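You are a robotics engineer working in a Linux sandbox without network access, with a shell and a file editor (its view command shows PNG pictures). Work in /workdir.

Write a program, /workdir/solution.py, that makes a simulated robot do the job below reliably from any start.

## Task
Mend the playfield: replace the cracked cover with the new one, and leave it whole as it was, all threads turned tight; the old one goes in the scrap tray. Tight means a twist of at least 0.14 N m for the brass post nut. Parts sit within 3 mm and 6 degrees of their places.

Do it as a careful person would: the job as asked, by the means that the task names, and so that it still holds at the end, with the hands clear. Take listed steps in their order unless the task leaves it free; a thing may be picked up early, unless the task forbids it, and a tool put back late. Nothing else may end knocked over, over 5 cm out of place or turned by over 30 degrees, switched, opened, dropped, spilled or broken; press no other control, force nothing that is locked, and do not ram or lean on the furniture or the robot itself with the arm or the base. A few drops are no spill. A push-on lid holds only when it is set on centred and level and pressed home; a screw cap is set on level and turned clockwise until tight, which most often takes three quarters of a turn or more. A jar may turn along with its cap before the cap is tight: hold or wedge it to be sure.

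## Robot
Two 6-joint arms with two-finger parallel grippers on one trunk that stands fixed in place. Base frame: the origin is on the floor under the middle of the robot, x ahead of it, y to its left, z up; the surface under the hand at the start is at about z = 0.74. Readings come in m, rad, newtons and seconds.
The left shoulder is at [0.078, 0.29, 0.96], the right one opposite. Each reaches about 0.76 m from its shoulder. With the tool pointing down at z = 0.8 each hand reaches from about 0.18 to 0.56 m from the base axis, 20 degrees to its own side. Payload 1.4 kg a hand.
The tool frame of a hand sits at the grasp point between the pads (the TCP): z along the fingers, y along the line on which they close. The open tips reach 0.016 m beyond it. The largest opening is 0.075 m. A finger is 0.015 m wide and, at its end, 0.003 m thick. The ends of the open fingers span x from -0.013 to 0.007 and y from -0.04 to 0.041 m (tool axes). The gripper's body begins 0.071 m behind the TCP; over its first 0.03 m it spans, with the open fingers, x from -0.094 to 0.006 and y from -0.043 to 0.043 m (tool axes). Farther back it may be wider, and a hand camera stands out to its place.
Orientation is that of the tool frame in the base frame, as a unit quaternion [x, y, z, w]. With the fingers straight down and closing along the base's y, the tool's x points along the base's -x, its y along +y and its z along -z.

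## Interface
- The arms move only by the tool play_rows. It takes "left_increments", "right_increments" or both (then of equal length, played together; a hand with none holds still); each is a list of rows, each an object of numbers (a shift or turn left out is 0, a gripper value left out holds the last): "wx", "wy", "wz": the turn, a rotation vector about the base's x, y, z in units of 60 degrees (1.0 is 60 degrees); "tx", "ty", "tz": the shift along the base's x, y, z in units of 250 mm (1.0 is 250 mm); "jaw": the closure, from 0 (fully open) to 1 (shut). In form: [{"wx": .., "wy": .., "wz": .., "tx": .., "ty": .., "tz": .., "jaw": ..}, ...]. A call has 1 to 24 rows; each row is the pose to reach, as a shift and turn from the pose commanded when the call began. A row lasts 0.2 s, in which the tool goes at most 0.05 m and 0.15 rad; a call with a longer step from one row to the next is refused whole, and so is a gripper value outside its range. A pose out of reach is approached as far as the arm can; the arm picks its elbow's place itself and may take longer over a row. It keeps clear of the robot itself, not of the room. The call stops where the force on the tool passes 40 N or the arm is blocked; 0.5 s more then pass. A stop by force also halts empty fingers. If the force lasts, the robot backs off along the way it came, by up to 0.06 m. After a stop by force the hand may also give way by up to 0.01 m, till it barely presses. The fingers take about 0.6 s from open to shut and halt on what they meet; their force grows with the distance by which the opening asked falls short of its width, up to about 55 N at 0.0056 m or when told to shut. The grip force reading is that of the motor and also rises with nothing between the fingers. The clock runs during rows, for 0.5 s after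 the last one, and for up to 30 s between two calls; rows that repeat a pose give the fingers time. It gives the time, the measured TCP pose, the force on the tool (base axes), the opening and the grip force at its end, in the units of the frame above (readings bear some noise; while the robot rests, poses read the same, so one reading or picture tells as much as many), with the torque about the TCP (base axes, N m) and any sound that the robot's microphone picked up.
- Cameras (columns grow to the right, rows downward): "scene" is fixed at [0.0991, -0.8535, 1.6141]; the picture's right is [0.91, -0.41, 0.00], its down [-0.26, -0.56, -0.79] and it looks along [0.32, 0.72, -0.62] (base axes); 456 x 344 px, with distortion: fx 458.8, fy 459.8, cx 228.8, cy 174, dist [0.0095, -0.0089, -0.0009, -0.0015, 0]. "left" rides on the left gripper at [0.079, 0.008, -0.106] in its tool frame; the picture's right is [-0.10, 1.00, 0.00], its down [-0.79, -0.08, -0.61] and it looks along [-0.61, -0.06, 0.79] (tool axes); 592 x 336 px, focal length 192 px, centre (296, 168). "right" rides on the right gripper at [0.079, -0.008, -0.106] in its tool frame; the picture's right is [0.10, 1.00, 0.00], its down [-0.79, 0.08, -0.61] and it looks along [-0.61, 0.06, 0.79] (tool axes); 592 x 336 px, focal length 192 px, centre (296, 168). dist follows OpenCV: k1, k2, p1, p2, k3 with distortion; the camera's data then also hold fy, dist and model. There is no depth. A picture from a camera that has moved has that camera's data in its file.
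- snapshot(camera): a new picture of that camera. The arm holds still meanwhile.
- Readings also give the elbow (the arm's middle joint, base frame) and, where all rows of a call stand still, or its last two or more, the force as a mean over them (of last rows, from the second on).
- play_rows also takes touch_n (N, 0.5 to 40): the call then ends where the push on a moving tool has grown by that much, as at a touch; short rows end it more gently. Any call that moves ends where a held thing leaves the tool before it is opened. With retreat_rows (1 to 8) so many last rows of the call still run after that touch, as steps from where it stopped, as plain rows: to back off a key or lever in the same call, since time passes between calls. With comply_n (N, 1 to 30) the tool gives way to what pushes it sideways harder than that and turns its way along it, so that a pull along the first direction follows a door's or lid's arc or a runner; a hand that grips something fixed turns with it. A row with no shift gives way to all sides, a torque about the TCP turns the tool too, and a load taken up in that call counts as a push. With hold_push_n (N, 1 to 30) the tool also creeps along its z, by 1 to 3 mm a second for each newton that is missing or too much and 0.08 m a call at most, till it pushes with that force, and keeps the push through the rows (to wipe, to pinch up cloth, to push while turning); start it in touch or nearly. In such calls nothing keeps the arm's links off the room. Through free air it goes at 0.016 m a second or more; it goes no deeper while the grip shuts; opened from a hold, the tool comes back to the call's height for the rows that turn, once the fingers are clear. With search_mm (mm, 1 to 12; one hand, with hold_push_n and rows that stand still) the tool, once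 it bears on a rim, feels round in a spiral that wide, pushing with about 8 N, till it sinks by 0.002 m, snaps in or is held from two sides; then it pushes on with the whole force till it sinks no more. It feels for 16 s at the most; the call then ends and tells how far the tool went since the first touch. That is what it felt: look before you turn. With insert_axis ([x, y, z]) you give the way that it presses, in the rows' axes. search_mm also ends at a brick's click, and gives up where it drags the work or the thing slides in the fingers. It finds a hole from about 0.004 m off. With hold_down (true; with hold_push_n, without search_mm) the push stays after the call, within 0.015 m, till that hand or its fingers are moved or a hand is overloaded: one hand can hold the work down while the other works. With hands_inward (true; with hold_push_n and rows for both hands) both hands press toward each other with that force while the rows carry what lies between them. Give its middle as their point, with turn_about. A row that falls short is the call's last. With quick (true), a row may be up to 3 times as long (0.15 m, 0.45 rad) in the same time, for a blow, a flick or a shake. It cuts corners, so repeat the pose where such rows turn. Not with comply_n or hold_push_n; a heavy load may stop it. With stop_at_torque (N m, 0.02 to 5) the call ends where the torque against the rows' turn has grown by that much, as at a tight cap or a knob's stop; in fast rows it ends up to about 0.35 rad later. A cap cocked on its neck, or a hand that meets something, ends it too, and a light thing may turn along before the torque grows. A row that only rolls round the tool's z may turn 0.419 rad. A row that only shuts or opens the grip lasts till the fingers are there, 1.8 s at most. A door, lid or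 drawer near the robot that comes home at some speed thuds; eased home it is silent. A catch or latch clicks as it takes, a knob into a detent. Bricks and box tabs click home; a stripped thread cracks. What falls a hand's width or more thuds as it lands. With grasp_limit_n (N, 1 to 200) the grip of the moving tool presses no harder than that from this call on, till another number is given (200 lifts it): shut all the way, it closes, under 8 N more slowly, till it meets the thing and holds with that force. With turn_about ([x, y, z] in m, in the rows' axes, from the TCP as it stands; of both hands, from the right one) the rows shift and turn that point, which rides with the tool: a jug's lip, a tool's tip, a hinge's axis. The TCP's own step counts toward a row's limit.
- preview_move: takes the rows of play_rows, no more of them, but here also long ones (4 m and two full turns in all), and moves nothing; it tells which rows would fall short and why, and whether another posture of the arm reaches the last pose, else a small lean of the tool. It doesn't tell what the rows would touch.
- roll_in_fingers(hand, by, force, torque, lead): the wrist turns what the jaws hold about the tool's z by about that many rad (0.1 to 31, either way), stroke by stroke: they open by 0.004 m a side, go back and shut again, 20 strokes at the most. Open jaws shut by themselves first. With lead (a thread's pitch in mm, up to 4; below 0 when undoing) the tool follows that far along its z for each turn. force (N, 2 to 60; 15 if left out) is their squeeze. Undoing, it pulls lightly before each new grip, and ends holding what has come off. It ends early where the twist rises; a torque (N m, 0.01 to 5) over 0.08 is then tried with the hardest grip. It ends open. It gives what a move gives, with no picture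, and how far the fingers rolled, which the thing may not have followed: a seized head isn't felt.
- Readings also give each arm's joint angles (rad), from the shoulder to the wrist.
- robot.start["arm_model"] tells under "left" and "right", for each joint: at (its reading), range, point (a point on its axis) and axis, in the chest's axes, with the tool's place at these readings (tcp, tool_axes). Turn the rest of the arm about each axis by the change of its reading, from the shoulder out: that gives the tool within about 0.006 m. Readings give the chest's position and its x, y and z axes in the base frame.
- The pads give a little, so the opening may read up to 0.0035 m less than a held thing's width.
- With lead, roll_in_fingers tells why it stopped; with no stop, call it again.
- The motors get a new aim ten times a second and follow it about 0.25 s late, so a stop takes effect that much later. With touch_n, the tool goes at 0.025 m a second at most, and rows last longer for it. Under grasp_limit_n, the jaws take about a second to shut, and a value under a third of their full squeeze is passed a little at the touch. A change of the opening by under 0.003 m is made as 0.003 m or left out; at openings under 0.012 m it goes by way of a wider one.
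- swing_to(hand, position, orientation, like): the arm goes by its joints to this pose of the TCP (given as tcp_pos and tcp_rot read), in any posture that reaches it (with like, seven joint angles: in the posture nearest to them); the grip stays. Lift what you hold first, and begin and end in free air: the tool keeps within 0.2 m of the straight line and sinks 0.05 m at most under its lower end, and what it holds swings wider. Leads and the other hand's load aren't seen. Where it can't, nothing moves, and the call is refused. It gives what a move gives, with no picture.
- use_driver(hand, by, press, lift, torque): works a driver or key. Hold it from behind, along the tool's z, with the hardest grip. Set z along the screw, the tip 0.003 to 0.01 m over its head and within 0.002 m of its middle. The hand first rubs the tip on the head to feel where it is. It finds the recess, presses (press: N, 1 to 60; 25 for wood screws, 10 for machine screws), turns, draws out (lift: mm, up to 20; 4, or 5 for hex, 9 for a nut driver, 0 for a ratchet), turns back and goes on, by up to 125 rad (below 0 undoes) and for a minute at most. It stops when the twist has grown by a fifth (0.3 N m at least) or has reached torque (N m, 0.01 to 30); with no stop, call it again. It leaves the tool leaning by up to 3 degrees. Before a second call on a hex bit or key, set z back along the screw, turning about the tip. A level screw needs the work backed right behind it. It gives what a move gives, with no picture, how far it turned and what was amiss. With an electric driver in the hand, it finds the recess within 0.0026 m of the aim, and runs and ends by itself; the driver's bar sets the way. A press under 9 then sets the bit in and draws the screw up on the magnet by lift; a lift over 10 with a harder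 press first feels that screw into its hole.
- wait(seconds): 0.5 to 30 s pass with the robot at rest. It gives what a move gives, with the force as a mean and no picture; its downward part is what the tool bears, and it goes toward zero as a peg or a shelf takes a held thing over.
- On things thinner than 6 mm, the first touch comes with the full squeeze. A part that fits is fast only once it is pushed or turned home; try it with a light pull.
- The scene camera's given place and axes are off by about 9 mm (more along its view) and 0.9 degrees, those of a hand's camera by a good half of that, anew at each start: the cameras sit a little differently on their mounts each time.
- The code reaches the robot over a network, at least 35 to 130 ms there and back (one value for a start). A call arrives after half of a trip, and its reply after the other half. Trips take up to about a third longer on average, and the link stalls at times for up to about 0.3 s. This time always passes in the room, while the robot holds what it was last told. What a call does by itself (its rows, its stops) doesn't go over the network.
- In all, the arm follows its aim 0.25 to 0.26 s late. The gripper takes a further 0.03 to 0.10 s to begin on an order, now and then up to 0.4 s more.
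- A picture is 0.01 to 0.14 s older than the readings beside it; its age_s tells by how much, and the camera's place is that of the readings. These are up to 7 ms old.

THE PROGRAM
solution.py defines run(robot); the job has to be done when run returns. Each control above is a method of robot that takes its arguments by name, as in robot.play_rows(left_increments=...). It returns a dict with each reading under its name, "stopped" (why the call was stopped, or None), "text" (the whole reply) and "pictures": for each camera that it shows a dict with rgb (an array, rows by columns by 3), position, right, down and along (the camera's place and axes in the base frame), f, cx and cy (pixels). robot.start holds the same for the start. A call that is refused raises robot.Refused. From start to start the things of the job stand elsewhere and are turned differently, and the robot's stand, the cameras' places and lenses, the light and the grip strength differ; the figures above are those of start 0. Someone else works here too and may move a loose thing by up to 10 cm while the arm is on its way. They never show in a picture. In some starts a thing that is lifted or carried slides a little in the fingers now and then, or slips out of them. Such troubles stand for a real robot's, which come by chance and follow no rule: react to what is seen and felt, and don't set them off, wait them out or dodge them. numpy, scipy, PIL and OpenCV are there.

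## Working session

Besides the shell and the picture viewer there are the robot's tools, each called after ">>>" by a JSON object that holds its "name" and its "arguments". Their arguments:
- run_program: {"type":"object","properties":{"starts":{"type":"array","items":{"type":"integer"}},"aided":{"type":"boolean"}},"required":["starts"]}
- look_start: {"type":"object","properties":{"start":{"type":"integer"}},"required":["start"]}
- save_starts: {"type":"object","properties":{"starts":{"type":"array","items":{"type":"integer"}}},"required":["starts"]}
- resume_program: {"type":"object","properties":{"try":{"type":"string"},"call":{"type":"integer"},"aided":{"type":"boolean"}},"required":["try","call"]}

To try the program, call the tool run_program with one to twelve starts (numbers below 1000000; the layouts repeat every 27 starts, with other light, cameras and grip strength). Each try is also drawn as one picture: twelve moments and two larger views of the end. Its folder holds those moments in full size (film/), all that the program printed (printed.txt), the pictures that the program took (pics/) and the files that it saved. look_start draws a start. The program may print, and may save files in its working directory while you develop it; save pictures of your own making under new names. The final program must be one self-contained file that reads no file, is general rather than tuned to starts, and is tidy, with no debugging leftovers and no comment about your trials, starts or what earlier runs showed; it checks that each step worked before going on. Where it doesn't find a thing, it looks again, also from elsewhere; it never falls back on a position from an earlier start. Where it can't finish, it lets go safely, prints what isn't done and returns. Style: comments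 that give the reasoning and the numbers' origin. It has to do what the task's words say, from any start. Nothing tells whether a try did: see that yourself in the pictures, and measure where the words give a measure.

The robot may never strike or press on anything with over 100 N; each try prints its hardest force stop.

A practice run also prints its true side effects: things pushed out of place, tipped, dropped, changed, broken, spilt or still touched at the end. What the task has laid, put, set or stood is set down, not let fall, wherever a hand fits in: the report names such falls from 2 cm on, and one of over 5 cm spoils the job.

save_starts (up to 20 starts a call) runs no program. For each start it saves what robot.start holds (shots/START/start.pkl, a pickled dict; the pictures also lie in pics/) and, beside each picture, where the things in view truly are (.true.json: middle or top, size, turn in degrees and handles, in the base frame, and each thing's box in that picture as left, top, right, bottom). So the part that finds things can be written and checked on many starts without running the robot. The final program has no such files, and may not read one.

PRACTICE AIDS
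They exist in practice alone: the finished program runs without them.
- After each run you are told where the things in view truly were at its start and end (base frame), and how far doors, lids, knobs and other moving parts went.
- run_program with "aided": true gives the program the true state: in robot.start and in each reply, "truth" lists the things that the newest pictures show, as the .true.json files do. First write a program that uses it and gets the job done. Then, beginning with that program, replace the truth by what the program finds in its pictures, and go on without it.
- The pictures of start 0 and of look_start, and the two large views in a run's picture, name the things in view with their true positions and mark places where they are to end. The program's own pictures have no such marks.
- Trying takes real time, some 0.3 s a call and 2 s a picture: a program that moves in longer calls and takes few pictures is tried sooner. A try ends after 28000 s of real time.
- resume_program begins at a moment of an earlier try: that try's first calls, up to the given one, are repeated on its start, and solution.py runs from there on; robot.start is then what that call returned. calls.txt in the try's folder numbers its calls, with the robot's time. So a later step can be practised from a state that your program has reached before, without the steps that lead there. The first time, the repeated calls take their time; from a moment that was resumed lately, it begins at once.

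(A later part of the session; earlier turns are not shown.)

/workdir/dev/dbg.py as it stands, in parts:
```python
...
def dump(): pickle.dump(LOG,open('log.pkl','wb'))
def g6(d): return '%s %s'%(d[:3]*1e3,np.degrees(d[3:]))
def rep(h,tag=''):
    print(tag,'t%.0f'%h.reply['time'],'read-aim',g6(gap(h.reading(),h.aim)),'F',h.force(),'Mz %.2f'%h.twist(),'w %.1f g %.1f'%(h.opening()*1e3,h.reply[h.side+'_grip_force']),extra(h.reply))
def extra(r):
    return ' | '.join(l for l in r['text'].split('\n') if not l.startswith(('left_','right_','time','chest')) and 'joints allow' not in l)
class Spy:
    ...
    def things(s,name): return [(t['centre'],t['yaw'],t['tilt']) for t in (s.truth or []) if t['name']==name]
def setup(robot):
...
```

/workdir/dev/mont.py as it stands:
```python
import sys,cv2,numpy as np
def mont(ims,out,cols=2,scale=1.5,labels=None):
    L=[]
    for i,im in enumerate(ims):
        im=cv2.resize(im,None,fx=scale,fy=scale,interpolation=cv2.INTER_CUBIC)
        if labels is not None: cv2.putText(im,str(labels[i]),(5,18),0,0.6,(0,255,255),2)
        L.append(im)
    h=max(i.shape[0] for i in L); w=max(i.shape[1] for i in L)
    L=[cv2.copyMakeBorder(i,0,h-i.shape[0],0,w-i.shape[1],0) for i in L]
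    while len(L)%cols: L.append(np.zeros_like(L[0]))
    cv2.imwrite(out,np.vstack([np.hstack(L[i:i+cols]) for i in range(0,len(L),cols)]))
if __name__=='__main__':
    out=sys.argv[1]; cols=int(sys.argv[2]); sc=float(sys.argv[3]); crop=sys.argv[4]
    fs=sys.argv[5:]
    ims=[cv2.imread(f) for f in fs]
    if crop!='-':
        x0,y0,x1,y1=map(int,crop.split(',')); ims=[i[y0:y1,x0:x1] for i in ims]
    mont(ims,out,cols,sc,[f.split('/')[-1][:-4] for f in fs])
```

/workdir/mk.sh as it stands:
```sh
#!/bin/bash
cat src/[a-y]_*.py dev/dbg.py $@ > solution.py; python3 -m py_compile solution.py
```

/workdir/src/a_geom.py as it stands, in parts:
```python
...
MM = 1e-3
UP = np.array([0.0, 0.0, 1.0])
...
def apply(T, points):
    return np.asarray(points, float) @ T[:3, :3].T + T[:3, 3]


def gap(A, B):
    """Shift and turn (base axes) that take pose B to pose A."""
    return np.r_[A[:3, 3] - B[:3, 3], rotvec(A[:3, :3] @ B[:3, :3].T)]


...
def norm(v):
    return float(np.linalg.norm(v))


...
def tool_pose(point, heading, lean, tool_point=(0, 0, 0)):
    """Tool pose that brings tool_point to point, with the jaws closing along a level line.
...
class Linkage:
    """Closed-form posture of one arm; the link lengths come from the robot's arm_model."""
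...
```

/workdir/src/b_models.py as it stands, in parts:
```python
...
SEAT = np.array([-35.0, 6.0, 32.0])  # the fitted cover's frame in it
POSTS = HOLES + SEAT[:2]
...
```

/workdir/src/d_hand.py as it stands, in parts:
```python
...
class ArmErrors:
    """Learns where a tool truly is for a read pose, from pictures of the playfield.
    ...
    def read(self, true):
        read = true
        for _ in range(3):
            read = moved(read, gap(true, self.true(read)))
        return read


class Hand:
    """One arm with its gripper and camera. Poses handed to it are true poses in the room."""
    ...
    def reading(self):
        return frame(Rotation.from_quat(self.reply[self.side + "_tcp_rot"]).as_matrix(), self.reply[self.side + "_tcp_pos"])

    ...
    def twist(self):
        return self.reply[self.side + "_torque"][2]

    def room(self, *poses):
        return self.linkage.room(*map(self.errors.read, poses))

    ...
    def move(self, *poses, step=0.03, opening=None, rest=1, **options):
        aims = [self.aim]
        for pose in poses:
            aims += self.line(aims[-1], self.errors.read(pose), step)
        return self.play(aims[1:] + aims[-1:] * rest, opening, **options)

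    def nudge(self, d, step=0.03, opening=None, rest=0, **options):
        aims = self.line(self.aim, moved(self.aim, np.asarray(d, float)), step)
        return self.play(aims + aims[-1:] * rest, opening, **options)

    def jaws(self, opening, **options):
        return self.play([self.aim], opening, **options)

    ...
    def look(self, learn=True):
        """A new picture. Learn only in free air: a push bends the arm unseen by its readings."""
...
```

View /workdir/v/a.png

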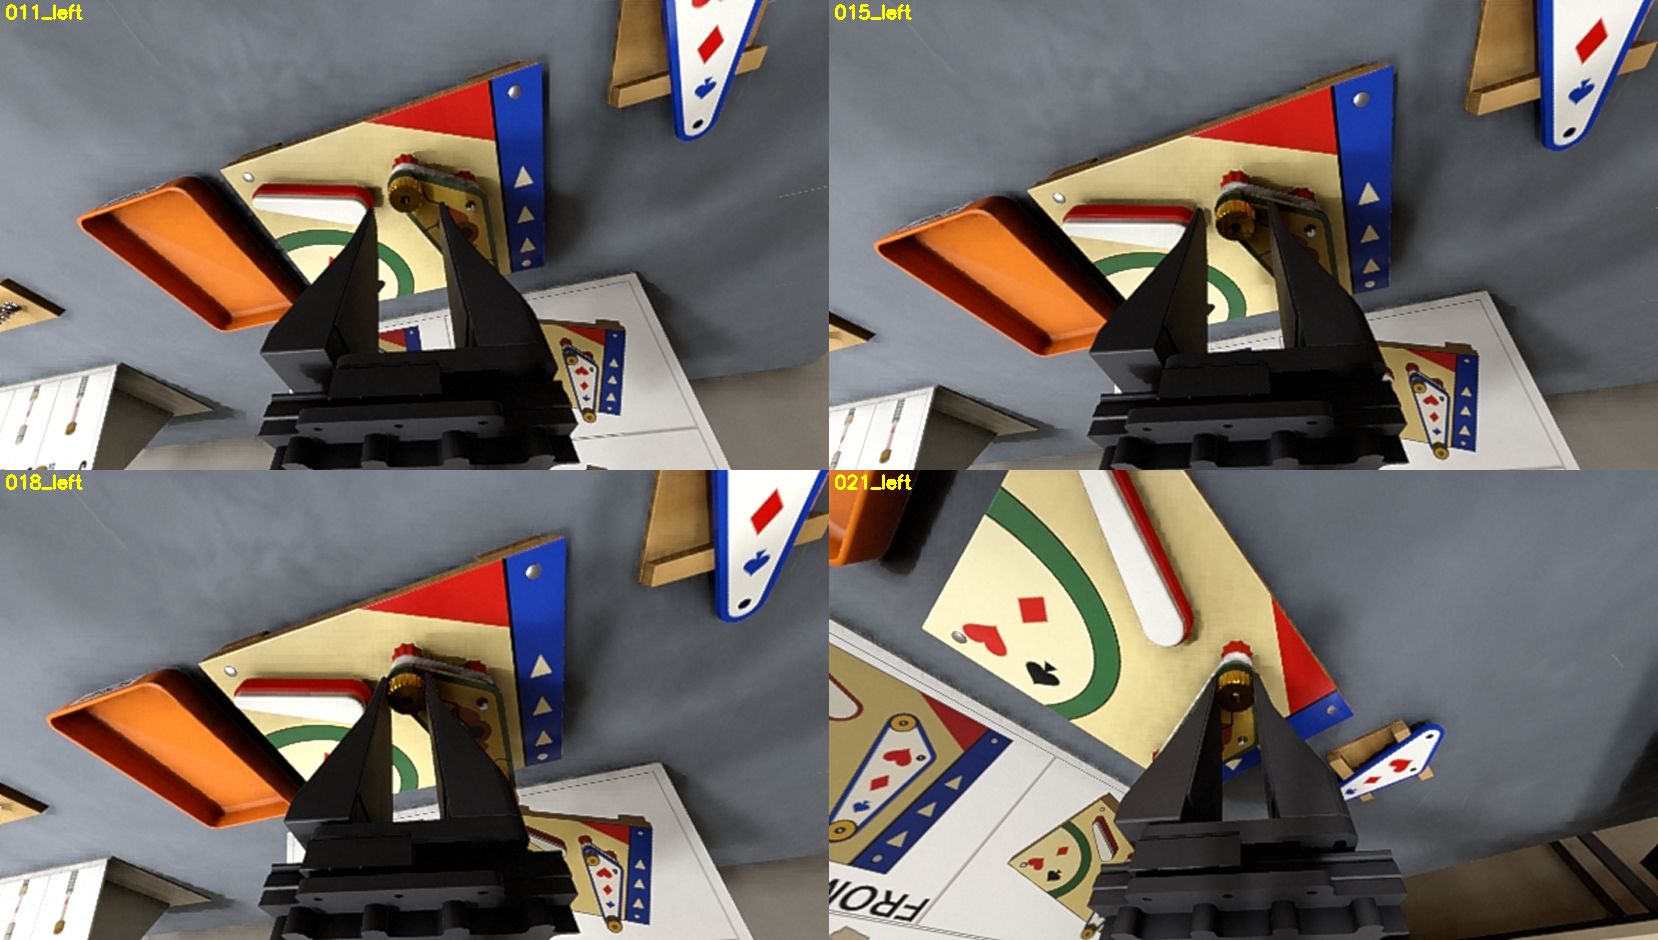

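```bash
cd /workdir && cat > dev/e5.py <<'EOF'
def span(h,point,lean,G,need=.08):
    hs=np.radians(np.arange(-180,181,5)); ok=np.array([h.room(tool_pose(point,a,lean,G))>need for a in hs])
    best=(0,0,0); i=0
    while i<len(hs):
        if ok[i]:
            j=i
            while j+1<len(hs) and ok[j+1]: j+=1
            if j-i>best[0]: best=(j-i,hs[i],hs[j])
            i=j+1
        else: i+=1
    return best[1:]
def run(robot):
    robot=Spy(robot); L,R,field=setup(robot)
    R.move(tool_pose([.22,-.3,1.0],0,0))
    post=apply(field,[*POSTS[2]*MM,SEAT[2]*MM]); G=(0,0,.010)
    for ln in (0,5,10,15,20): print(ln,np.degrees(span(L,post+.02*UP,np.radians(ln),G)),np.degrees(span(L,post+.008*UP,np.radians(ln),G)))
    lean=np.radians(10); a0,a1=np.radians([-70,50])
    for hd,dz in ((0,.045),(a1,.035),(0,.035),(a0,.035)):
        T=tool_pose(post+dz*UP,hd,lean,G); print('room',L.room(T)); L.move(T,opening=.034); v=L.look(); print(v.fix.count,'seen-pred',g6(gap(v.tool,v.pred)),'seen-target',g6(gap(v.tool,T)))
    P=lambda a,z: tool_pose(post+(.0096+z)*UP,a,lean,G)
    z=0
    L.move(P(a0,0),step=.01)
    for k in range(14):
        T=P(a0,z); v=L.look(); print('STROKE',k,'seen-target',g6(gap(v.tool,T)))
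        L.jaws(0,grasp_limit_n=40); rep(L,' shut')
        n=3
        for j in range(n):
            aa=np.linspace(a0+(a1-a0)*j/n,a0+(a1-a0)*(j+1)/n,7)[1:]
            L.move(*[P(a,z) for a in aa],rest=0); rep(L,' turn')
        v=L.look(False); nut=min(robot.things('brass post nut'),key=lambda t:norm(t[0]-post)); print('   seen-target',g6(gap(v.tool,P(a1,z))),nut)
        z=nut[0][2]-.803
        L.jaws(.032); v=L.look(); print('   open seen-target',g6(gap(v.tool,P(a1,z))),min(robot.things('brass post nut'),key=lambda t:norm(t[0]-post)))
        L.move(*[P(a,z) for a in np.linspace(a1,a0,17)[1:]])
    dump()
EOF
./mk.sh dev/e5.py
```

```text
(no output)
```

>>> {"name": "run_program", "arguments": {"starts": [0], "aided": true}}

```text
start 0: the program ran to its end; ended at 195 s after 136 calls; force stops 0; side effects: none; picture: runs/008_start0/film.png
truly, at the start (base frame, m): new cover middle [0.388, 0.198, 0.755], turned -79.0 degrees; brass post nut middle [0.543, 0.084, 0.803], turned -78.0 degrees; brass post nut middle [0.445, 0.027, 0.803], turned -78.0 degrees; cracked cover middle [0.494, 0.056, 0.794], turned -78.0 degrees; scrap top [0.535, -0.176, 0.744], turned -78.0 degrees; cover rest middle [0.38, 0.202, 0.747], turned -79.0 degrees; scrap tray middle [0.535, -0.176, 0.752], turned -78.0 degrees
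truly, at the end (base frame, m): new cover middle [0.388, 0.198, 0.755], turned -79.0 degrees; brass post nut middle [0.543, 0.084, 0.803], turned -78.0 degrees; brass post nut middle [0.445, 0.027, 0.807], turned 148.0 degrees; cracked cover middle [0.494, 0.056, 0.794], turned -78.0 degrees; scrap top [0.535, -0.176, 0.744], turned -78.0 degrees; cover rest middle [0.38, 0.202, 0.747], turned -79.0 degrees; scrap tray middle [0.535, -0.176, 0.752], turned -78.0 degrees; playfield leaflet middle [0.734, 0.069, 0.873], turned -78.0 degrees; long shooter spring middle [0.573, -0.434, 0.784], turned -78.0 degrees
pen seen-target [ 0.1 -0.2 -1.5] [ 0.3  0.2 -0.4] ([0.445, 0.027, 0.806], 31.0, 0)
STROKE 10 seen-target [ 0.2  1.2 -1.4] [ 0.3 -0.1  0.4]
 shut t146 read-aim [-0.3 -0.3  0.6] [0.2 0.2 0.3] F [ 4.9 -3.6  0.4] Mz -0.01 w 18.6 g 35.1 
 turn t147 read-aim [0.3 0.4 0.3] [ 0.2  0.1 -0.3] F [-8.   6.2 -0.3] Mz -0.09 w 18.6 g 35.4 
 turn t149 read-aim [-0.2 -0.5  0.7] [ 0.  -0.2 -0.4] F [ 6.8 -4.1  2.5] Mz -0.05 w 18.6 g 35.7 
 turn t151 read-aim [0.1 0.5 0.7] [ 0.1  0.2 -0.2] F [-7.9  5.8  0.4] Mz -0.06 w 18.6 g 35.7 
   seen-target [-0.1 -0.4  0.4] [ 0.   0.2 -0.4] ([0.445, 0.027, 0.806], 151.0, 0)
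   open seen-target [ 0.  -0.4  0.5] [ 0.1  0.1 -0.2] ([0.445, 0.027, 0.806], 149.0, 0)
STROKE 11 seen-target [ 1.3  1.4 -1.2] [ 0.1 -0.3  0.6]
 shut t158 read-aim [-0.2  0.4 -0.5] [0.1 0.  0.3] F [ 5.8 -4.7  0.5] Mz 0.04 w 18.7 g 32.8 
 turn t160 read-aim [-0.2  0.3 -0.3] [ 0.1  0.2 -0.3] F [ 2.  -1.6  1.9] Mz -0.07 w 18.7 g 33.1 
 turn t162 read-aim [ 0.1  0.6 -0.2] [ 0.1  0.1 -0.4] F [-8.1  6.3  0. ] Mz -0.08 w 18.7 g 32.6 
 turn t164 read-aim [-0.3  0.1 -0.3] [ 0.2  0.2 -0.3] F [-8.   5.6 -0.2] Mz -0.05 w 18.7 g 33.1 
   seen-target [-0.3 -0.7 -0.6] [ 0.2  0.2 -0.5] ([0.445, 0.027, 0.806], -91.0, 0)
   open seen-target [ 0.3 -1.1 -0. ] [ 0.2  0.1 -0.2] ([0.445, 0.027, 0.806], -92.0, 0)
STROKE 12 seen-target [-0.1  1.8 -1.7] [0.2 0.  0.6]
 shut t171 read-aim [-0.1  0.6  0.2] [0.1 0.1 0.3] F [ 5.5 -3.4  1.6] Mz -0.03 w 18.7 g 33.7 
 turn t173 read-aim [-0.4  0.5  0.5] [ 0.1  0.2 -0.4] F [-1.5  2.  -0.3] Mz -0.07 w 18.7 g 32.8 
 turn t175 read-aim [-0.2  0.3  0.7] [-0.1  0.2 -0.5] F [ 2.5 -1.3  2.3] Mz -0.06 w 18.7 g 32.8 
 turn t176 read-aim [-0.3 -0.2  0.6] [ 0.   0.3 -0.4] F [-7.8  6.4  0.5] Mz -0.07 w 18.7 g 33.2 
   seen-target [-0.5 -0.9  0.4] [ 0.1  0.3 -0.5] ([0.445, 0.027, 0.806], 28.0, 0)
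   open seen-target [-1.2 -0.4 -1.8] [ 0.2  0.4 -0.3] ([0.445, 0.027, 0.806], 27.0, 0)
STROKE 13 seen-target [-0.3  0.8 -1.1] [0.1 0.  0.1]
 shut t184 read-aim [ 0.4 -0.   1.2] [0.  0.2 0.5] F [ 1.2 -1.6  1.3] Mz 0.04 w 18.7 g 32.8 
 turn t185 read-aim [1.3 0.7 1.5] [ 0.1  0.  -0.3] F [-3.6  2.   1.2] Mz -0.11 w 18.7 g 32.9 
 turn t187 read-aim [0.8 0.2 2. ] [ 0.1 -0.4 -0.3] F [ 1.6 -0.5  1.6] Mz -0.04 w 18.7 g 32.8 
 turn t189 read-aim [0.2 0.5 1.7] [ 0.1  0.  -0.5] F [-9.4  6.5 -0.2] Mz -0.06 w 18.7 g 33.1 
   seen-target [0.4 0.2 1.5] [ 0.  -0.  -0.4] ([0.445, 0.027, 0.807], 148.0, 0)
   open seen-target [0.4 0.2 0.6] [ 0.1 -0.  -0.4] ([0.445, 0.027, 0.807], 148.0, 0)
```

```bash
cd /workdir && head -12 runs/008_start0/printed.txt; grep -v "turn t" runs/008_start0/printed.txt | sed -n 10,50p | cut -c1-150; grep "turn t" runs/008_start0/printed.txt | head -9
```

```text
0 [-150.  -65.] [-15.  80.]
5 [-150.   80.] [-150.   80.]
10 [-150.   75.] [-150.   75.]
15 [-145.   75.] [-145.   75.]
20 [-145.   70.] [-145.   70.]
room 0.44665886462934234
373 seen-pred [2.9 4.4 1.8] [0.4 0.4 0.1] seen-target [2.8 4.3 3.3] [0.2 0.5 0.1]
room 0.3760823294685294
376 seen-pred [-1.6 -0.4 -0.9] [ 0.3 -0.1 -0.1] seen-target [-1.4  0.4 -0.7] [ 0.3  0.  -0.1]
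room 0.5057652775363588
364 seen-pred [ 0.2  0.6 -0.3] [ 0.1 -0.   0.1] seen-target [1.  0.9 1.3] [ 0.1 -0.   0.5]
room 0.5033440912318095
room 0.5057652775363588
364 seen-pred [ 0.2  0.6 -0.3] [ 0.1 -0.   0.1] seen-target [1.  0.9 1.3] [ 0.1 -0.   0.5]
room 0.5033440912318095
280 seen-pred [-0.4  0.2 -0.7] [0.5 0.4 0.1] seen-target [ 1.1  0.7 -1. ] [0.7 0.2 0.6]
STROKE 0 seen-target [-0.9  1.1  0.5] [0.3 0.1 0.1]
 shut t19 read-aim [ 0.1 -0.1  1.9] [ 0.2 -0.1  0.1] F [ 1.9 -1.3  1.6] Mz 0.03 w 18.7 g 33.4 
   seen-target [0.3 0.1 1.4] [ 0.3  0.  -0.5] ([0.445, 0.027, 0.803], 34.0, 0)
   open seen-target [0.3 0.  1.4] [ 0.3  0.  -0.4] ([0.445, 0.027, 0.803], 34.0, 0)
STROKE 1 seen-target [ 0.6  0.4 -2. ] [ 0.1 -0.   0.4]
 shut t32 read-aim [-0.1 -0.1 -0.9] [0.4 0.3 0.3] F [-5.8  5.   0.4] Mz 0.00 w 18.6 g 35.6 
   seen-target [-0.3 -0.8 -1.2] [ 0.2  0.4 -0.5] ([0.445, 0.027, 0.803], 153.0, 0)
   open seen-target [-0.6 -0.7 -1.9] [ 0.2  0.3 -0.3] ([0.445, 0.027, 0.803], 154.0, 0)
STROKE 2 seen-target [ 1.2  1.1 -1.3] [ 0.2 -0.2  0.6]
 shut t44 read-aim [ 0.  -0.3 -0.7] [0.1 0.3 0.3] F [-5.6  5.2  0.2] Mz 0.02 w 18.6 g 35.9 
   seen-target [-0.1 -0.4 -0.9] [ 0.1  0.1 -0.5] ([0.445, 0.027, 0.804], -87.0, 0)
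   open seen-target [-0.  -0.5 -1.9] [ 0.1  0.1 -0.3] ([0.445, 0.027, 0.804], -87.0, 0)
STROKE 3 seen-target [ 0.5  0.3 -1. ] [ 0.  -0.1  0.4]
 shut t56 read-aim [-0.2 -0.3 -0.5] [0.2 0.2 0.3] F [-6.9  4.7 -0.1] Mz -0.03 w 18.6 g 36.1 
   seen-target [-0.2 -0.5 -0.6] [ 0.3  0.1 -0.6] ([0.445, 0.027, 0.804], 32.0, 0)
   open seen-target [-0.2 -0.5 -0.5] [ 0.3  0.1 -0.6] ([0.445, 0.027, 0.804], 32.0, 0)
STROKE 4 seen-target [ 1.4  0.5 -0. ] [ 0.  -0.2  0.5]
 shut t70 read-aim [-0.2 -0.2 -0.3] [ 0.2 -0.1  0.3] F [-1.8  1.7  0.2] Mz 0.00 w 18.6 g 32.7 
   seen-target [ 0.  -0.3 -0.3] [ 0.1  0.1 -0.6] ([0.445, 0.027, 0.804], 151.0, 0)
   open seen-target [ 0.2 -0.3 -0.2] [ 0.1  0.1 -0.4] ([0.445, 0.027, 0.804], 150.0, 0)
STROKE 5 seen-target [ 1.3  0.9 -2.1] [ 0.2 -0.3  0.6]
 shut t82 read-aim [-0.5  0.3 -1.6] [0.1 0.1 0.3] F [ 7.2 -4.9  0.4] Mz 0.04 w 18.7 g 32.7 
   seen-target [-0.7 -1.1 -2. ] [ 0.1  0.1 -0.5] ([0.445, 0.027, 0.805], -90.0, 0)
   open seen-target [-0.7 -1.2 -2.9] [ 0.2  0.1 -0.5] ([0.445, 0.027, 0.805], -90.0, 0)
STROKE 6 seen-target [-0.1  1.5 -1.8] [ 0.3 -0.1  0.3]
 shut t95 read-aim [ 0.5 -0.  -0.3] [0.  0.1 0.2] F [ 0.9  0.5 -0.2] Mz 0.02 w 18.6 g 36.0 
   seen-target [ 0.1 -0.2 -0. ] [ 0.2  0.2 -0.5] ([0.445, 0.027, 0.805], 30.0, 0)
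   open seen-target [ 0.2 -0.3  0. ] [ 0.2  0.2 -0.3] ([0.445, 0.027, 0.805], 30.0, 0)
STROKE 7 seen-target [1.4 0.  0.5] [ 0.1 -0.3  0.4]
 shut t107 read-aim [-0.1 -0.  -0.9] [ 0.2 -0.2  0.2] F [-4.8  4.6  0.1] Mz -0.05 w 18.7 g 36.1 
   seen-target [-0.4 -0.8 -1. ] [ 0.1  0.1 -0.3] ([0.445, 0.027, 0.805], 151.0, 0)
   open seen-target [-0.3 -0.8 -0.9] [ 0.2  0.1 -0.3] ([0.445, 0.027, 0.805], 151.0, 0)
STROKE 8 seen-target [ 1.   1.7 -1.7] [ 0.2 -0.1  0.4]
 shut t120 read-aim [-0.1  0.5 -1. ] [0.2 0.2 0.3] F [-6.5  4.7 -0.2] Mz 0.02 w 18.7 g 37.1 
   seen-target [-0.6 -1.  -1.1] [ 0.   0.2 -0.4] ([0.445, 0.027, 0.805], -89.0, 0)
   open seen-target [-0.6 -1.1 -1. ] [ 0.   0.1 -0.3] ([0.445, 0.027, 0.805], -89.0, 0)
STROKE 9 seen-target [ 0.4  0.5 -1.3] [ 0.  -0.1  0.4]
 turn t21 read-aim [1.2 0.4 1.7] [ 0.1 -0.4 -0.4] F [ 7.1 -4.6  2.1] Mz -0.08 w 18.5 g 31.6 
 turn t23 read-aim [0.9 0.8 1.5] [ 0.1 -0.2 -0.6] F [ 2.4 -1.4  3.2] Mz -0.05 w 18.5 g 31.3 
 turn t25 read-aim [0.3 0.4 1. ] [ 0.4  0.  -0.5] F [-7.7  5.2 -0.1] Mz -0.07 w 18.5 g 32.3 
 turn t34 read-aim [-0.1  0.6 -1.2] [ 0.   0.3 -0.1] F [-8.2  6.5 -0.2] Mz -0.03 w 18.6 g 35.1 
 turn t36 read-aim [-0.  -0.1 -0.6] [ 0.   0.4 -0.6] F [-7.4  5.3 -0.5] Mz -0.06 w 18.6 g 35.6 
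 turn t37 read-aim [-0.2 -0.5 -0.8] [ 0.2  0.3 -0.4] F [-8.5  5.5  0. ] Mz -0.02 w 18.6 g 35.3 
 turn t46 read-aim [ 0.4  0.6 -0.3] [ 0.1  0.1 -0.4] F [ 1.6 -1.3  0.8] Mz -0.06 w 18.6 g 36.7 
 turn t48 read-aim [ 0.3  0.5 -0.4] [-0.1  0.1 -0.5] F [-0.3  0.2 -0.3] Mz -0.10 w 18.6 g 36.4 
 turn t49 read-aim [-0.4  0.1 -0.7] [ 0.2  0.2 -0.4] F [-9.   5.1  0.3] Mz -0.07 w 18.6 g 35.7 
```

```bash
cd /workdir && cat >> dev/dbg.py <<'EOF'
def span(h,point,lean,G,need=.08):
    hs=np.radians(np.arange(-180,181,5)); ok=np.array([h.room(tool_pose(point,a,lean,G))>need for a in hs])
    best=(0,0,0); i=0
    while i<len(hs):
        if ok[i]:
            j=i
            while j+1<len(hs) and ok[j+1]: j+=1
            if j-i>best[0]: best=(j-i,hs[i],hs[j])
            i=j+1
        else: i+=1
    return best[1:]
def save_state(name,*objs):
    hs=[o for o in objs if isinstance(o,Hand)]
    S=[]
    for o in objs:
        if isinstance(o,Hand):
            d={k:v for k,v in o.__dict__.items() if k not in ('robot','linkage','errors','reply')}
            S.append(('hand',d,dict(o.linkage.__dict__),{k:v for k,v in o.errors.__dict__.items() if k!='linkage'}))
        else: S.append(('obj',o))
    pickle.dump(S,open(name,'wb'))
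def load_state(name,robot):
    out=[]
    for s in pickle.load(open(name,'rb')):
        if s[0]=='obj': out.append(s[1]); continue
        h=Hand.__new__(Hand); h.__dict__.update(s[1]); h.robot=robot; h.reply=robot.start
        h.linkage=Linkage.__new__(Linkage); h.linkage.__dict__.update(s[2])
        h.errors=ArmErrors(h.linkage); h.errors.__dict__.update(s[3]); out.append(h)
    return out
EOF
cat > dev/e6.py <<'EOF'
def run(robot):
    robot=Spy(robot); L,R,field=setup(robot)
    R.move(tool_pose([.22,-.3,1.0],0,0))
    post=apply(field,[*POSTS[2]*MM,SEAT[2]*MM]); G=(0,0,.010)
    lean=np.radians(10); a0,a1=np.radians([-135,65])
    for hd,dz in ((0,.045),(a1,.035),(0,.035),(-1.2,.035),(a0,.035)):
        T=tool_pose(post+dz*UP,hd,lean,G); L.move(T,opening=.034); v=L.look(); print(v.fix and v.fix.count,'seen-pred',g6(gap(v.tool,v.pred)),'seen-target',g6(gap(v.tool,T)))
    P=lambda a,z: tool_pose(post+(.0096+z)*UP,a,lean,G)
    z=0
    N=lambda: min(robot.things('brass post nut'),key=lambda t:norm(t[0]-post))
    L.move(P(a0,0),step=.01)
    for k in range(24):
        L.jaws(0,grasp_limit_n=40 if k==0 else 15)
        aa=np.linspace(a0,a1,27)[1:]; rise=.0008*(a1-a0)/2/np.pi
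        L.move(*[P(a,z+rise*(a-a0)/(a1-a0)) for a in aa]); z+=rise; rep(L,'turn %d'%k)
        v=L.look(False); print('   seen-target',g6(gap(v.tool,P(a1,z))),N(),'z %.1f'%(z*1e3))
        if k>=7:
            s=L.nudge([0,0,.008],step=.002,touch_n=5); rep(L,'  pull '+str(s)); v=L.look(False); print('   seen-target',g6(gap(v.tool,P(a1,z))),N())
            if N()[0][2]>.803+z+.003: break
        L.jaws(.032)
        L.move(*[P(a,z) for a in np.linspace(a1,a0,27)])
    L.nudge([0,0,.02]); v=L.look()
    save_state('state.pkl',L,R,field)
    dump()
EOF
./mk.sh dev/e6.py
```

```text
(no output)
```

>>> {"name": "run_program", "arguments": {"starts": [0], "aided": true}}

```text
start 0: the program ran to its end; ended at 201 s after 96 calls; force stops 0; side effects: sl nut1 is still touched; sl nut1 does not stay where it was left; picture: runs/009_start0/film.png
truly, at the start (base frame, m): new cover middle [0.388, 0.198, 0.755], turned -79.0 degrees; brass post nut middle [0.543, 0.084, 0.803], turned -78.0 degrees; brass post nut middle [0.445, 0.027, 0.803], turned -78.0 degrees; cracked cover middle [0.494, 0.056, 0.794], turned -78.0 degrees; scrap top [0.535, -0.176, 0.744], turned -78.0 degrees; cover rest middle [0.38, 0.202, 0.747], turned -79.0 degrees; scrap tray middle [0.535, -0.176, 0.752], turned -78.0 degrees
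truly, at the end (base frame, m): new cover middle [0.388, 0.198, 0.755], turned -79.0 degrees; brass post nut middle [0.446, 0.026, 0.829], turned -68.0 degrees; cracked cover middle [0.494, 0.056, 0.794], turned -78.0 degrees; scrap top [0.535, -0.176, 0.744], turned -78.0 degrees; cover rest middle [0.38, 0.202, 0.747], turned -79.0 degrees; scrap tray middle [0.535, -0.176, 0.752], turned -78.0 degrees; playfield leaflet middle [0.734, 0.069, 0.873], turned -78.0 degrees; long shooter spring middle [0.573, -0.434, 0.784], turned -78.0 degrees
n row 2 (left hand): the force on the tool changed by as much as was asked; the commanded pose now lies on the row's line, as far along as the tool got t146 read-aim [0. 0. 0.] [0. 0. 0.] F [ 2.2 -0.8  0.9] Mz 0.00 w 19.1 g 10.0 stopped in row 2 (left hand): the force on the tool changed by as much as was asked; the commanded pose now lies on the row's line, as far along as the tool got
   seen-target [ 0.  -0.1 -1.5] [ 0.3  0.1 -0.5] ([0.445, 0.027, 0.806], 55.0, 0)
turn 8 t163 read-aim [-0.3 -0.  -1. ] [-0.  -0.4  0.2] F [ 5.2 -3.7 -0.3] Mz -0.06 w 19.0 g 10.3 
   seen-target [ 0.1  0.2 -1.7] [ 0.  -0.3  0.1] ([0.445, 0.027, 0.807], -104.0, 0) z 4.0
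  pull stopped in row 4 (left hand): the force on the tool changed by as much as was asked; the commanded pose now lies on the row's line, as far along as the tool got t164 read-aim [0. 0. 0.] [0. 0. 0.] F [ 3.3 -2.4 -0.2] Mz -0.07 w 19.0 g 9.5 stopped in row 4 (left hand): the force on the tool changed by as much as was asked; the commanded pose now lies on the row's line, as far along as the tool got
   seen-target [ 0.2  0.2 -1.7] [ 0.1 -0.2  0.2] ([0.445, 0.027, 0.807], -104.0, 0)
turn 9 t181 read-aim [ 0.2  0.7 -0.5] [ 0.1  0.4 -0.1] F [-8.3  5.9  0.1] Mz 0.00 w 19.3 g 11.1 
   seen-target [ 0.2 -0.  -0.7] [ 0.2  0.4 -0.2] ([0.445, 0.027, 0.807], 94.0, 0) z 4.4
  pull stopped in row 3 (left hand): the force on the tool changed by as much as was asked; the commanded pose now lies on the row's line, as far along as the tool got t182 read-aim [0. 0. 0.] [0. 0. 0.] F [-2.7  2.1  0.2] Mz -0.01 w 19.3 g 11.8 stopped in row 3 (left hand): the force on the tool changed by as much as was asked; the commanded pose now lies on the row's line, as far along as the tool got
   seen-target [ 0.2  0.  -0.4] [ 0.2  0.4 -0.1] ([0.445, 0.027, 0.807], 94.0, 0)
turn 10 t198 read-aim [ 0.6 -0.4  0.3] [-0.2  0.2  0.1] F [-2.8  1.9  0.4] Mz -0.05 w 19.1 g 9.2 
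   seen-target [ 0.2 -0.6  0.1] [-0.1  0.3 -0. ] ([0.445, 0.027, 0.809], -69.0, 0) z 4.9
  pull stopped in row 5 (left hand): the force on the tool changed by as much as was asked; the commanded pose now lies on the row's line, as far along as the tool got t200 read-aim [0. 0. 0.] [0. 0. 0.] F [-1.   1.  -0.3] Mz -0.03 w 19.1 g 9.1 stopped in row 5 (left hand): the force on the tool changed by as much as was asked; the commanded pose now lies on the row's line, as far along as the tool got
   seen-target [ 0.8 -1.1  4. ] [-0.2  0.1  0.2] ([0.446, 0.027, 0.813], -68.0, 0)
```

```bash
cd /workdir && sed -i 's/^    return . | .\.join(l for l in r\[.text.\]\.split(.\\n.) if/    return " | ".join(l[:60] for l in r["text"].split("\\n") if/' dev/dbg.py && grep -n "join" dev/dbg.py; cut -c1-130 runs/009_start0/printed.txt | head -24; ls runs/009_start0/pics/*.png | tail -5;  python3 dev/mont.py v/a.png 2 2.5 150,40,450,260 $(ls runs/009_start0/pics/*left.png | tail -4)
```

```text
17:    return " | ".join(l[:60] for l in r["text"].split("\n") if not l.startswith(('left_','right_','time','chest')) and 'joints allow' not in l)
377 seen-pred [2.8 4.4 1.9] [0.4 0.5 0.1] seen-target [3.1 4.4 3.6] [0.4 0.6 0.2]
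318 seen-pred [-0.5  0.5 -0.6] [ 0.2 -0.2 -0.1] seen-target [ 0.1  0.8 -1.2] [ 0.2 -0.2 -0.1]
353 seen-pred [-0.5 -0.3 -0.7] [ 0.2  0.  -0.1] seen-target [-0.4  0.9 -0.4] [0.2 0.1 0.3]
274 seen-pred [-0.4 -0.  -0.6] [0.4 0.4 0.2] seen-target [ 1.3 -0.2 -0.4] [0.7 0.1 0.6]
287 seen-pred [ 0.1 -0.6  0.2] [ 0.3  0.4 -0.1] seen-target [ 1.2 -0.3  1.1] [0.5 0.3 0.4]
turn 0 t28 read-aim [-0.4  0.3  1.3] [ 0.3  0.1 -0.4] F [-5.7  5.7 -0.6] Mz -0.05 w 18.5 g 30.8 
   seen-target [0.2 0.1 1.1] [ 0.2  0.  -0.4] ([0.445, 0.027, 0.803], 110.0, 0) z 0.4
turn 1 t45 read-aim [ 0.2  0.6 -0.8] [ 0.3  0.2 -0.2] F [-5.   4.6 -0.1] Mz -0.06 w 19.3 g 9.8 
   seen-target [-0.1 -0.4 -1.4] [ 0.3  0.2 -0.3] ([0.445, 0.027, 0.804], -51.0, 0) z 0.9
turn 2 t62 read-aim [ 0.2  0.8 -0.4] [ 0.3  0.2 -0.3] F [-6.3  4.9  0.7] Mz 0.00 w 19.3 g 8.6 
   seen-target [-0.4 -0.9 -0.6] [ 0.3  0.2 -0.5] ([0.445, 0.027, 0.804], 145.0, 0) z 1.3
turn 3 t79 read-aim [ 0.1  0.3 -0.6] [ 0.2  0.2 -0.2] F [-6.5  5.1 -0.1] Mz -0.04 w 19.0 g 14.7 
   seen-target [-0.2 -0.6 -1.1] [ 0.2  0.2 -0.3] ([0.445, 0.027, 0.805], -14.0, 0) z 1.8
turn 4 t95 read-aim [-0.3 -0.  -0.2] [ 0.2  0.  -0.4] F [-0.5  0.  -0.4] Mz -0.05 w 19.3 g 11.1 
   seen-target [-0.4 -0.9 -0.6] [ 0.1 -0.  -0.6] ([0.445, 0.027, 0.805], -175.0, 0) z 2.2
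turn 5 t112 read-aim [-0.3  0.1 -0.6] [ 0.1 -0.1 -0.4] F [ 5.1 -3.7  2.7] Mz -0.08 w 19.1 g 9.5 
   seen-target [-0.3 -0.6 -0.9] [ 0.  -0.1 -0.5] ([0.445, 0.027, 0.806], 20.0, 0) z 2.7
turn 6 t129 read-aim [-0.   0.3 -1.4] [ 0.2 -0.1 -0.2] F [ 1.3 -1.1  0.2] Mz -0.05 w 19.2 g 11.4 
   seen-target [-0.1 -0.3 -1.9] [ 0.2 -0.  -0.4] ([0.445, 0.027, 0.806], -141.0, 0) z 3.1
turn 7 t145 read-aim [-0.   0.6 -1.3] [ 0.3  0.  -0.4] F [-4.6  4.4 -0.3] Mz -0.06 w 19.1 g 9.6 
   seen-target [ 0.  -0.1 -1.6] [ 0.2 -0.  -0.5] ([0.445, 0.027, 0.806], 55.0, 0) z 3.6
  pull stopped in row 2 (left hand): the force on the tool changed by as much as was asked; the commanded pose now lies on the row
   seen-target [ 0.  -0.1 -1.5] [ 0.3  0.1 -0.5] ([0.445, 0.027, 0.806], 55.0, 0)
turn 8 t163 read-aim [-0.3 -0.  -1. ] [-0.  -0.4  0.2] F [ 5.2 -3.7 -0.3] Mz -0.06 w 19.0 g 10.3 
runs/009_start0/pics/105_left.png
runs/009_start0/pics/107_left.png
runs/009_start0/pics/115_left.png
runs/009_start0/pics/117_left.png
runs/009_start0/pics/119_left.png
```

View /workdir/v/a.png

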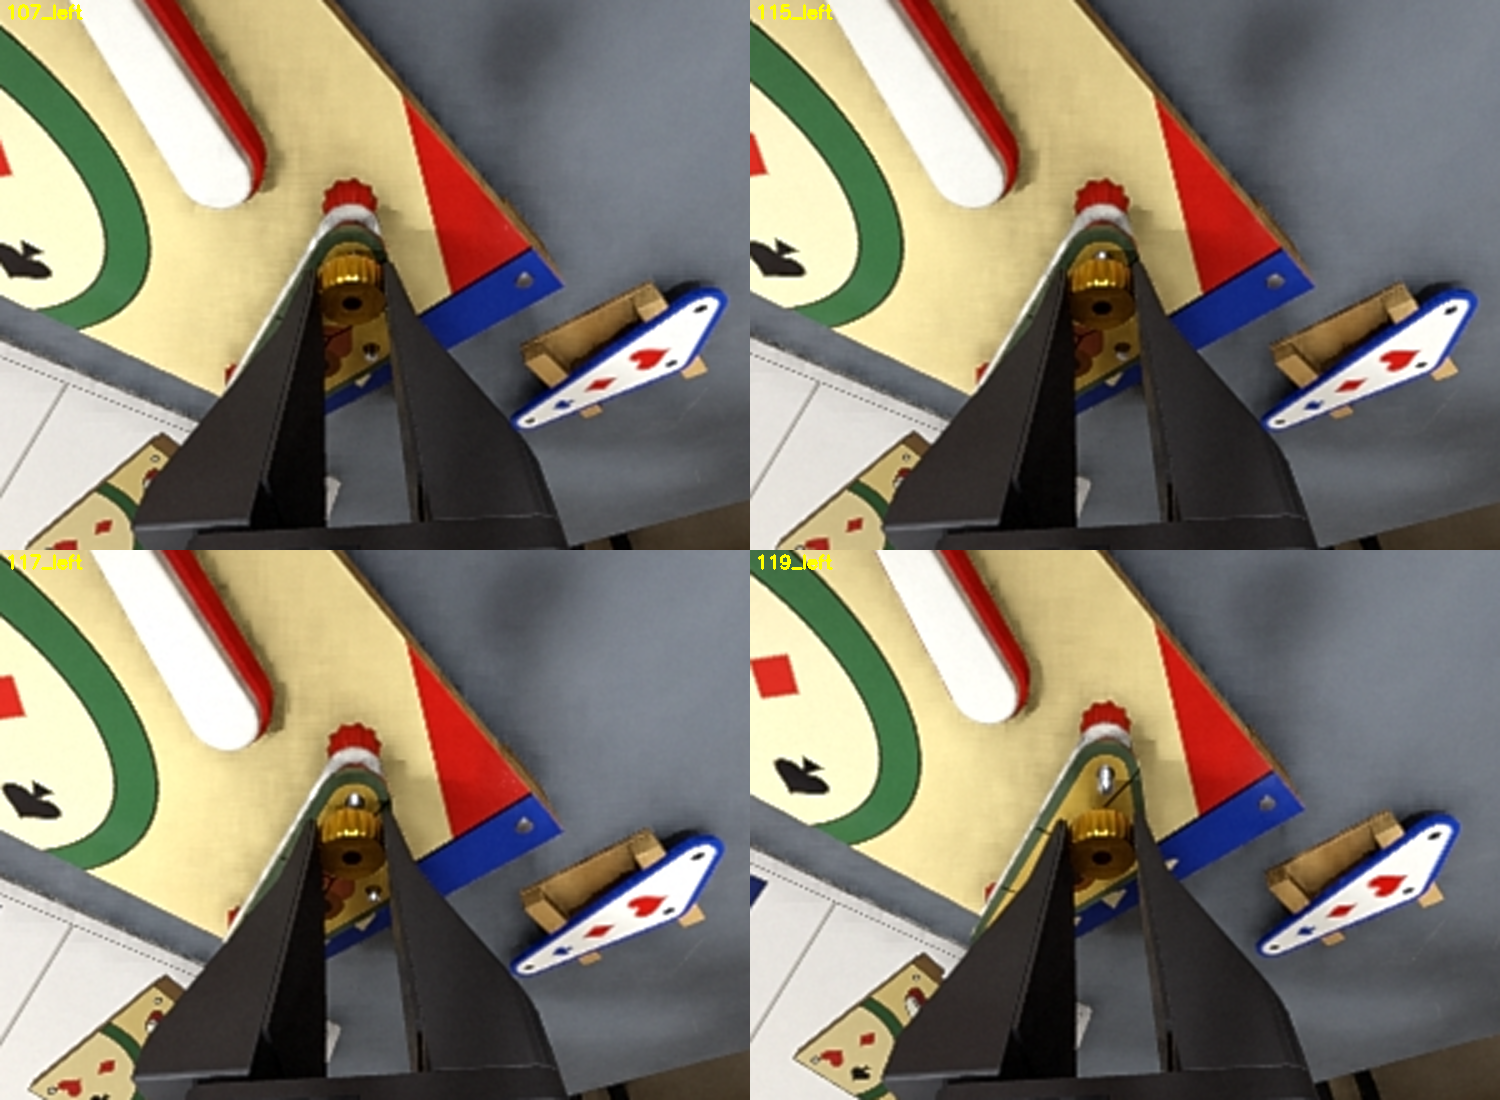

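```bash
cd /workdir && python3 - <<'EOF'
import re
s=open('dev/dbg.py').read()
s=s.replace("    out=[]\n    for s in pickle","    out=[]; reply=robot.wait(seconds=.5)\n    for s in pickle").replace("h.reply=robot.start\n","h.reply=reply\n")
open('dev/dbg.py','w').write(s)
EOF
cat > dev/e7.py <<'EOF'
def run(robot):
    robot=Spy(robot); L,R,field=load_state('/workdir/runs/009_start0/state.pkl',robot)
    post=apply(field,[*POSTS[2]*MM,SEAT[2]*MM]); G=(0,0,.010)
    lean=np.radians(10); a0,a1=np.radians([-135,65])
    P=lambda a,z: tool_pose(post+(.0096+z)*UP,a,lean,G)
    N=lambda: min(robot.things('brass post nut'),key=lambda t:norm(t[0]-post))
    for z in (.016,.012,.010,.008,.006,.004,.002,0):
        L.move(P(a1,z),step=.004); rep(L,'z %.0f'%(z*1e3)); v=L.look(z>.011); print('   seen-target',g6(gap(v.tool,P(a1,z))),N())
    z=.003
    for k in range(11):
        aa=np.linspace(a1,a0,27)[1:]; rise=-.0008*(a1-a0)/2/np.pi
        L.move(*[P(a,z+rise*(a-a1)/(a0-a1)) for a in aa]); z+=rise; rep(L,'turn %d'%k)
        v=L.look(False); print('   seen-target',g6(gap(v.tool,P(a0,z))),N(),'z %.1f'%(z*1e3))
        if k==0: z=.0045
        L.jaws(.032)
        L.move(*[P(a,z) for a in np.linspace(a0,a1,27)])
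        L.jaws(0,grasp_limit_n=12)
    for g in (12,20,30):
        L.jaws(.032); L.move(P(a1,z)); L.jaws(0,grasp_limit_n=g); rep(L,'GRIP %d'%g)
        for a in np.radians(np.arange(55,-20,-10)):
            L.move(P(a,z),rest=2); v=L.look(False); print('  a %.0f'%np.degrees(a),'seen %.1f'%np.degrees(gap(v.tool,P(a,z))[5]),'read %.1f'%np.degrees(gap(L.reading(),L.aim)[5]),'Mz %.2f'%L.twist(),'g %.0f'%L.reply['left_grip_force'],N(),extra(L.reply))
    L.jaws(.032); L.nudge([0,0,.03]); L.look()
    save_state('state.pkl',L,R,field)
    dump()
EOF
./mk.sh dev/e7.py; tail -2 runs/009_start0/calls.txt
```

```text
95 201.1 s play_rows
96 201.2 s snapshot
```

>>> {"name": "resume_program", "arguments": {"try": "009_start0", "call": 96, "aided": true}}

```text
start 0: the program ran to its end; ended at 455 s after 154 calls; force stops 0; side effects: none; picture: runs/010_start0/film.png
truly, at the start (base frame, m): new cover middle [0.388, 0.198, 0.755], turned -79.0 degrees; brass post nut middle [0.543, 0.084, 0.803], turned -78.0 degrees; brass post nut middle [0.445, 0.027, 0.803], turned -78.0 degrees; cracked cover middle [0.494, 0.056, 0.794], turned -78.0 degrees; scrap top [0.535, -0.176, 0.744], turned -78.0 degrees; cover rest middle [0.38, 0.202, 0.747], turned -79.0 degrees; scrap tray middle [0.535, -0.176, 0.752], turned -78.0 degrees
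truly, at the end (base frame, m): new cover middle [0.388, 0.198, 0.755], turned -79.0 degrees; brass post nut middle [0.543, 0.084, 0.803], turned -78.0 degrees; brass post nut middle [0.445, 0.027, 0.803], turned -82.0 degrees; cracked cover middle [0.494, 0.056, 0.794], turned -78.0 degrees; scrap top [0.535, -0.176, 0.744], turned -78.0 degrees; cover rest middle [0.38, 0.202, 0.747], turned -79.0 degrees; scrap tray middle [0.535, -0.176, 0.752], turned -78.0 degrees; playfield leaflet middle [0.734, 0.069, 0.873], turned -78.0 degrees; long shooter spring middle [0.573, -0.434, 0.784], turned -78.0 degrees
 12.8 
   seen-target [ 1.2  0.9 -2.6] [0.6 0.1 0.7] ([0.445, 0.027, 0.804], -50.0, 0) z 0.9
turn 9 t371 read-aim [ 0.3  0.4 -0.4] [0.6 0.  0.7] F [-5.4  3.7 -0.7] Mz 0.02 w 19.2 g 13.1 
   seen-target [ 1.1  1.  -0.9] [0.4 0.1 0.8] ([0.445, 0.027, 0.803], 113.0, 0) z 0.5
turn 10 t388 read-aim [-0.4 -0.3 -1.6] [0.4 0.2 1.1] F [-5.6  4.4  0. ] Mz 0.08 w 19.3 g 9.0 
   seen-target [ 0.4  0.2 -2.4] [0.3 0.3 1.1] ([0.445, 0.027, 0.803], -68.0, 0) z 0.1
GRIP 12 t403 read-aim [-0.3 -0.4 -0.5] [-0.5 -0.   0.1] F [-0.3 -0.9  0.5] Mz 0.01 w 19.0 g 14.1 
  a 55 seen 1.2 read 1.1 Mz 0.16 g 15 ([0.445, 0.027, 0.803], -69.0, 0) 
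  a 45 seen 1.1 read 0.9 Mz 0.06 g 14 ([0.445, 0.027, 0.803], -69.0, 0) 
  a 35 seen 1.4 read 1.2 Mz 0.19 g 14 ([0.445, 0.027, 0.803], -69.0, 0) 
  a 25 seen 1.4 read 1.4 Mz 0.15 g 14 ([0.445, 0.027, 0.803], -71.0, 0) 
  a 15 seen 1.5 read 1.4 Mz 0.10 g 15 ([0.445, 0.027, 0.803], -71.0, 0) 
  a 5 seen 1.3 read 1.3 Mz 0.10 g 13 ([0.445, 0.027, 0.803], -71.0, 0) 
  a -5 seen 1.5 read 1.4 Mz 0.18 g 14 ([0.445, 0.027, 0.803], -71.0, 0) 
  a -15 seen 1.3 read 1.3 Mz 0.07 g 15 ([0.445, 0.027, 0.803], -71.0, 0) 
GRIP 20 t421 read-aim [ 0.1 -0.2 -1. ] [-0.4 -0.1  0.1] F [ 0.1 -0.9  0.1] Mz -0.01 w 19.0 g 15.7 
  a 55 seen 1.3 read 1.2 Mz 0.22 g 16 ([0.445, 0.027, 0.803], -74.0, 0) 
  a 45 seen 1.3 read 1.2 Mz 0.14 g 17 ([0.445, 0.027, 0.803], -74.0, 0) 
  a 35 seen 0.9 read 0.8 Mz 0.04 g 16 ([0.445, 0.027, 0.803], -74.0, 0) 
  a 25 seen 1.8 read 1.5 Mz 0.20 g 16 ([0.445, 0.027, 0.803], -74.0, 0) 
  a 15 seen 1.6 read 1.5 Mz 0.17 g 18 ([0.445, 0.027, 0.803], -74.0, 0) 
  a 5 seen 1.0 read 0.9 Mz 0.09 g 16 ([0.445, 0.027, 0.803], -74.0, 0) 
  a -5 seen 1.6 read 1.6 Mz 0.20 g 16 ([0.445, 0.027, 0.803], -74.0, 0) 
  a -15 seen 1.5 read 1.5 Mz 0.15 g 18 ([0.445, 0.027, 0.803], -75.0, 0) 
GRIP 30 t440 read-aim [ 0.1  0.  -1.8] [-0.4 -0.4  0.1] F [-1.2  1.2 -0.5] Mz 0.01 w 18.8 g 26.3 
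  a 55 seen 2.0 read 1.9 Mz 0.24 g 27 ([0.445, 0.027, 0.803], -76.0, 0) 
  a 45 seen 1.6 read 1.7 Mz 0.20 g 27 ([0.445, 0.027, 0.803], -79.0, 0) 
  a 35 seen 1.2 read 1.1 Mz 0.15 g 27 ([0.445, 0.027, 0.803], -79.0, 0) 
  a 25 seen 1.7 read 1.5 Mz 0.19 g 28 ([0.445, 0.027, 0.803], -79.0, 0) 
  a 15 seen 2.5 read 2.2 Mz 0.32 g 29 ([0.445, 0.027, 0.803], -81.0, 0) 
  a 5 seen 1.5 read 1.4 Mz 0.19 g 29 ([0.445, 0.027, 0.803], -81.0, 0) 
  a -5 seen 1.7 read 1.7 Mz 0.21 g 28 ([0.445, 0.027, 0.803], -81.0, 0) 
  a -15 seen 2.4 read 2.2 Mz 0.30 g 28 ([0.445, 0.027, 0.803], -82.0, 0)
```

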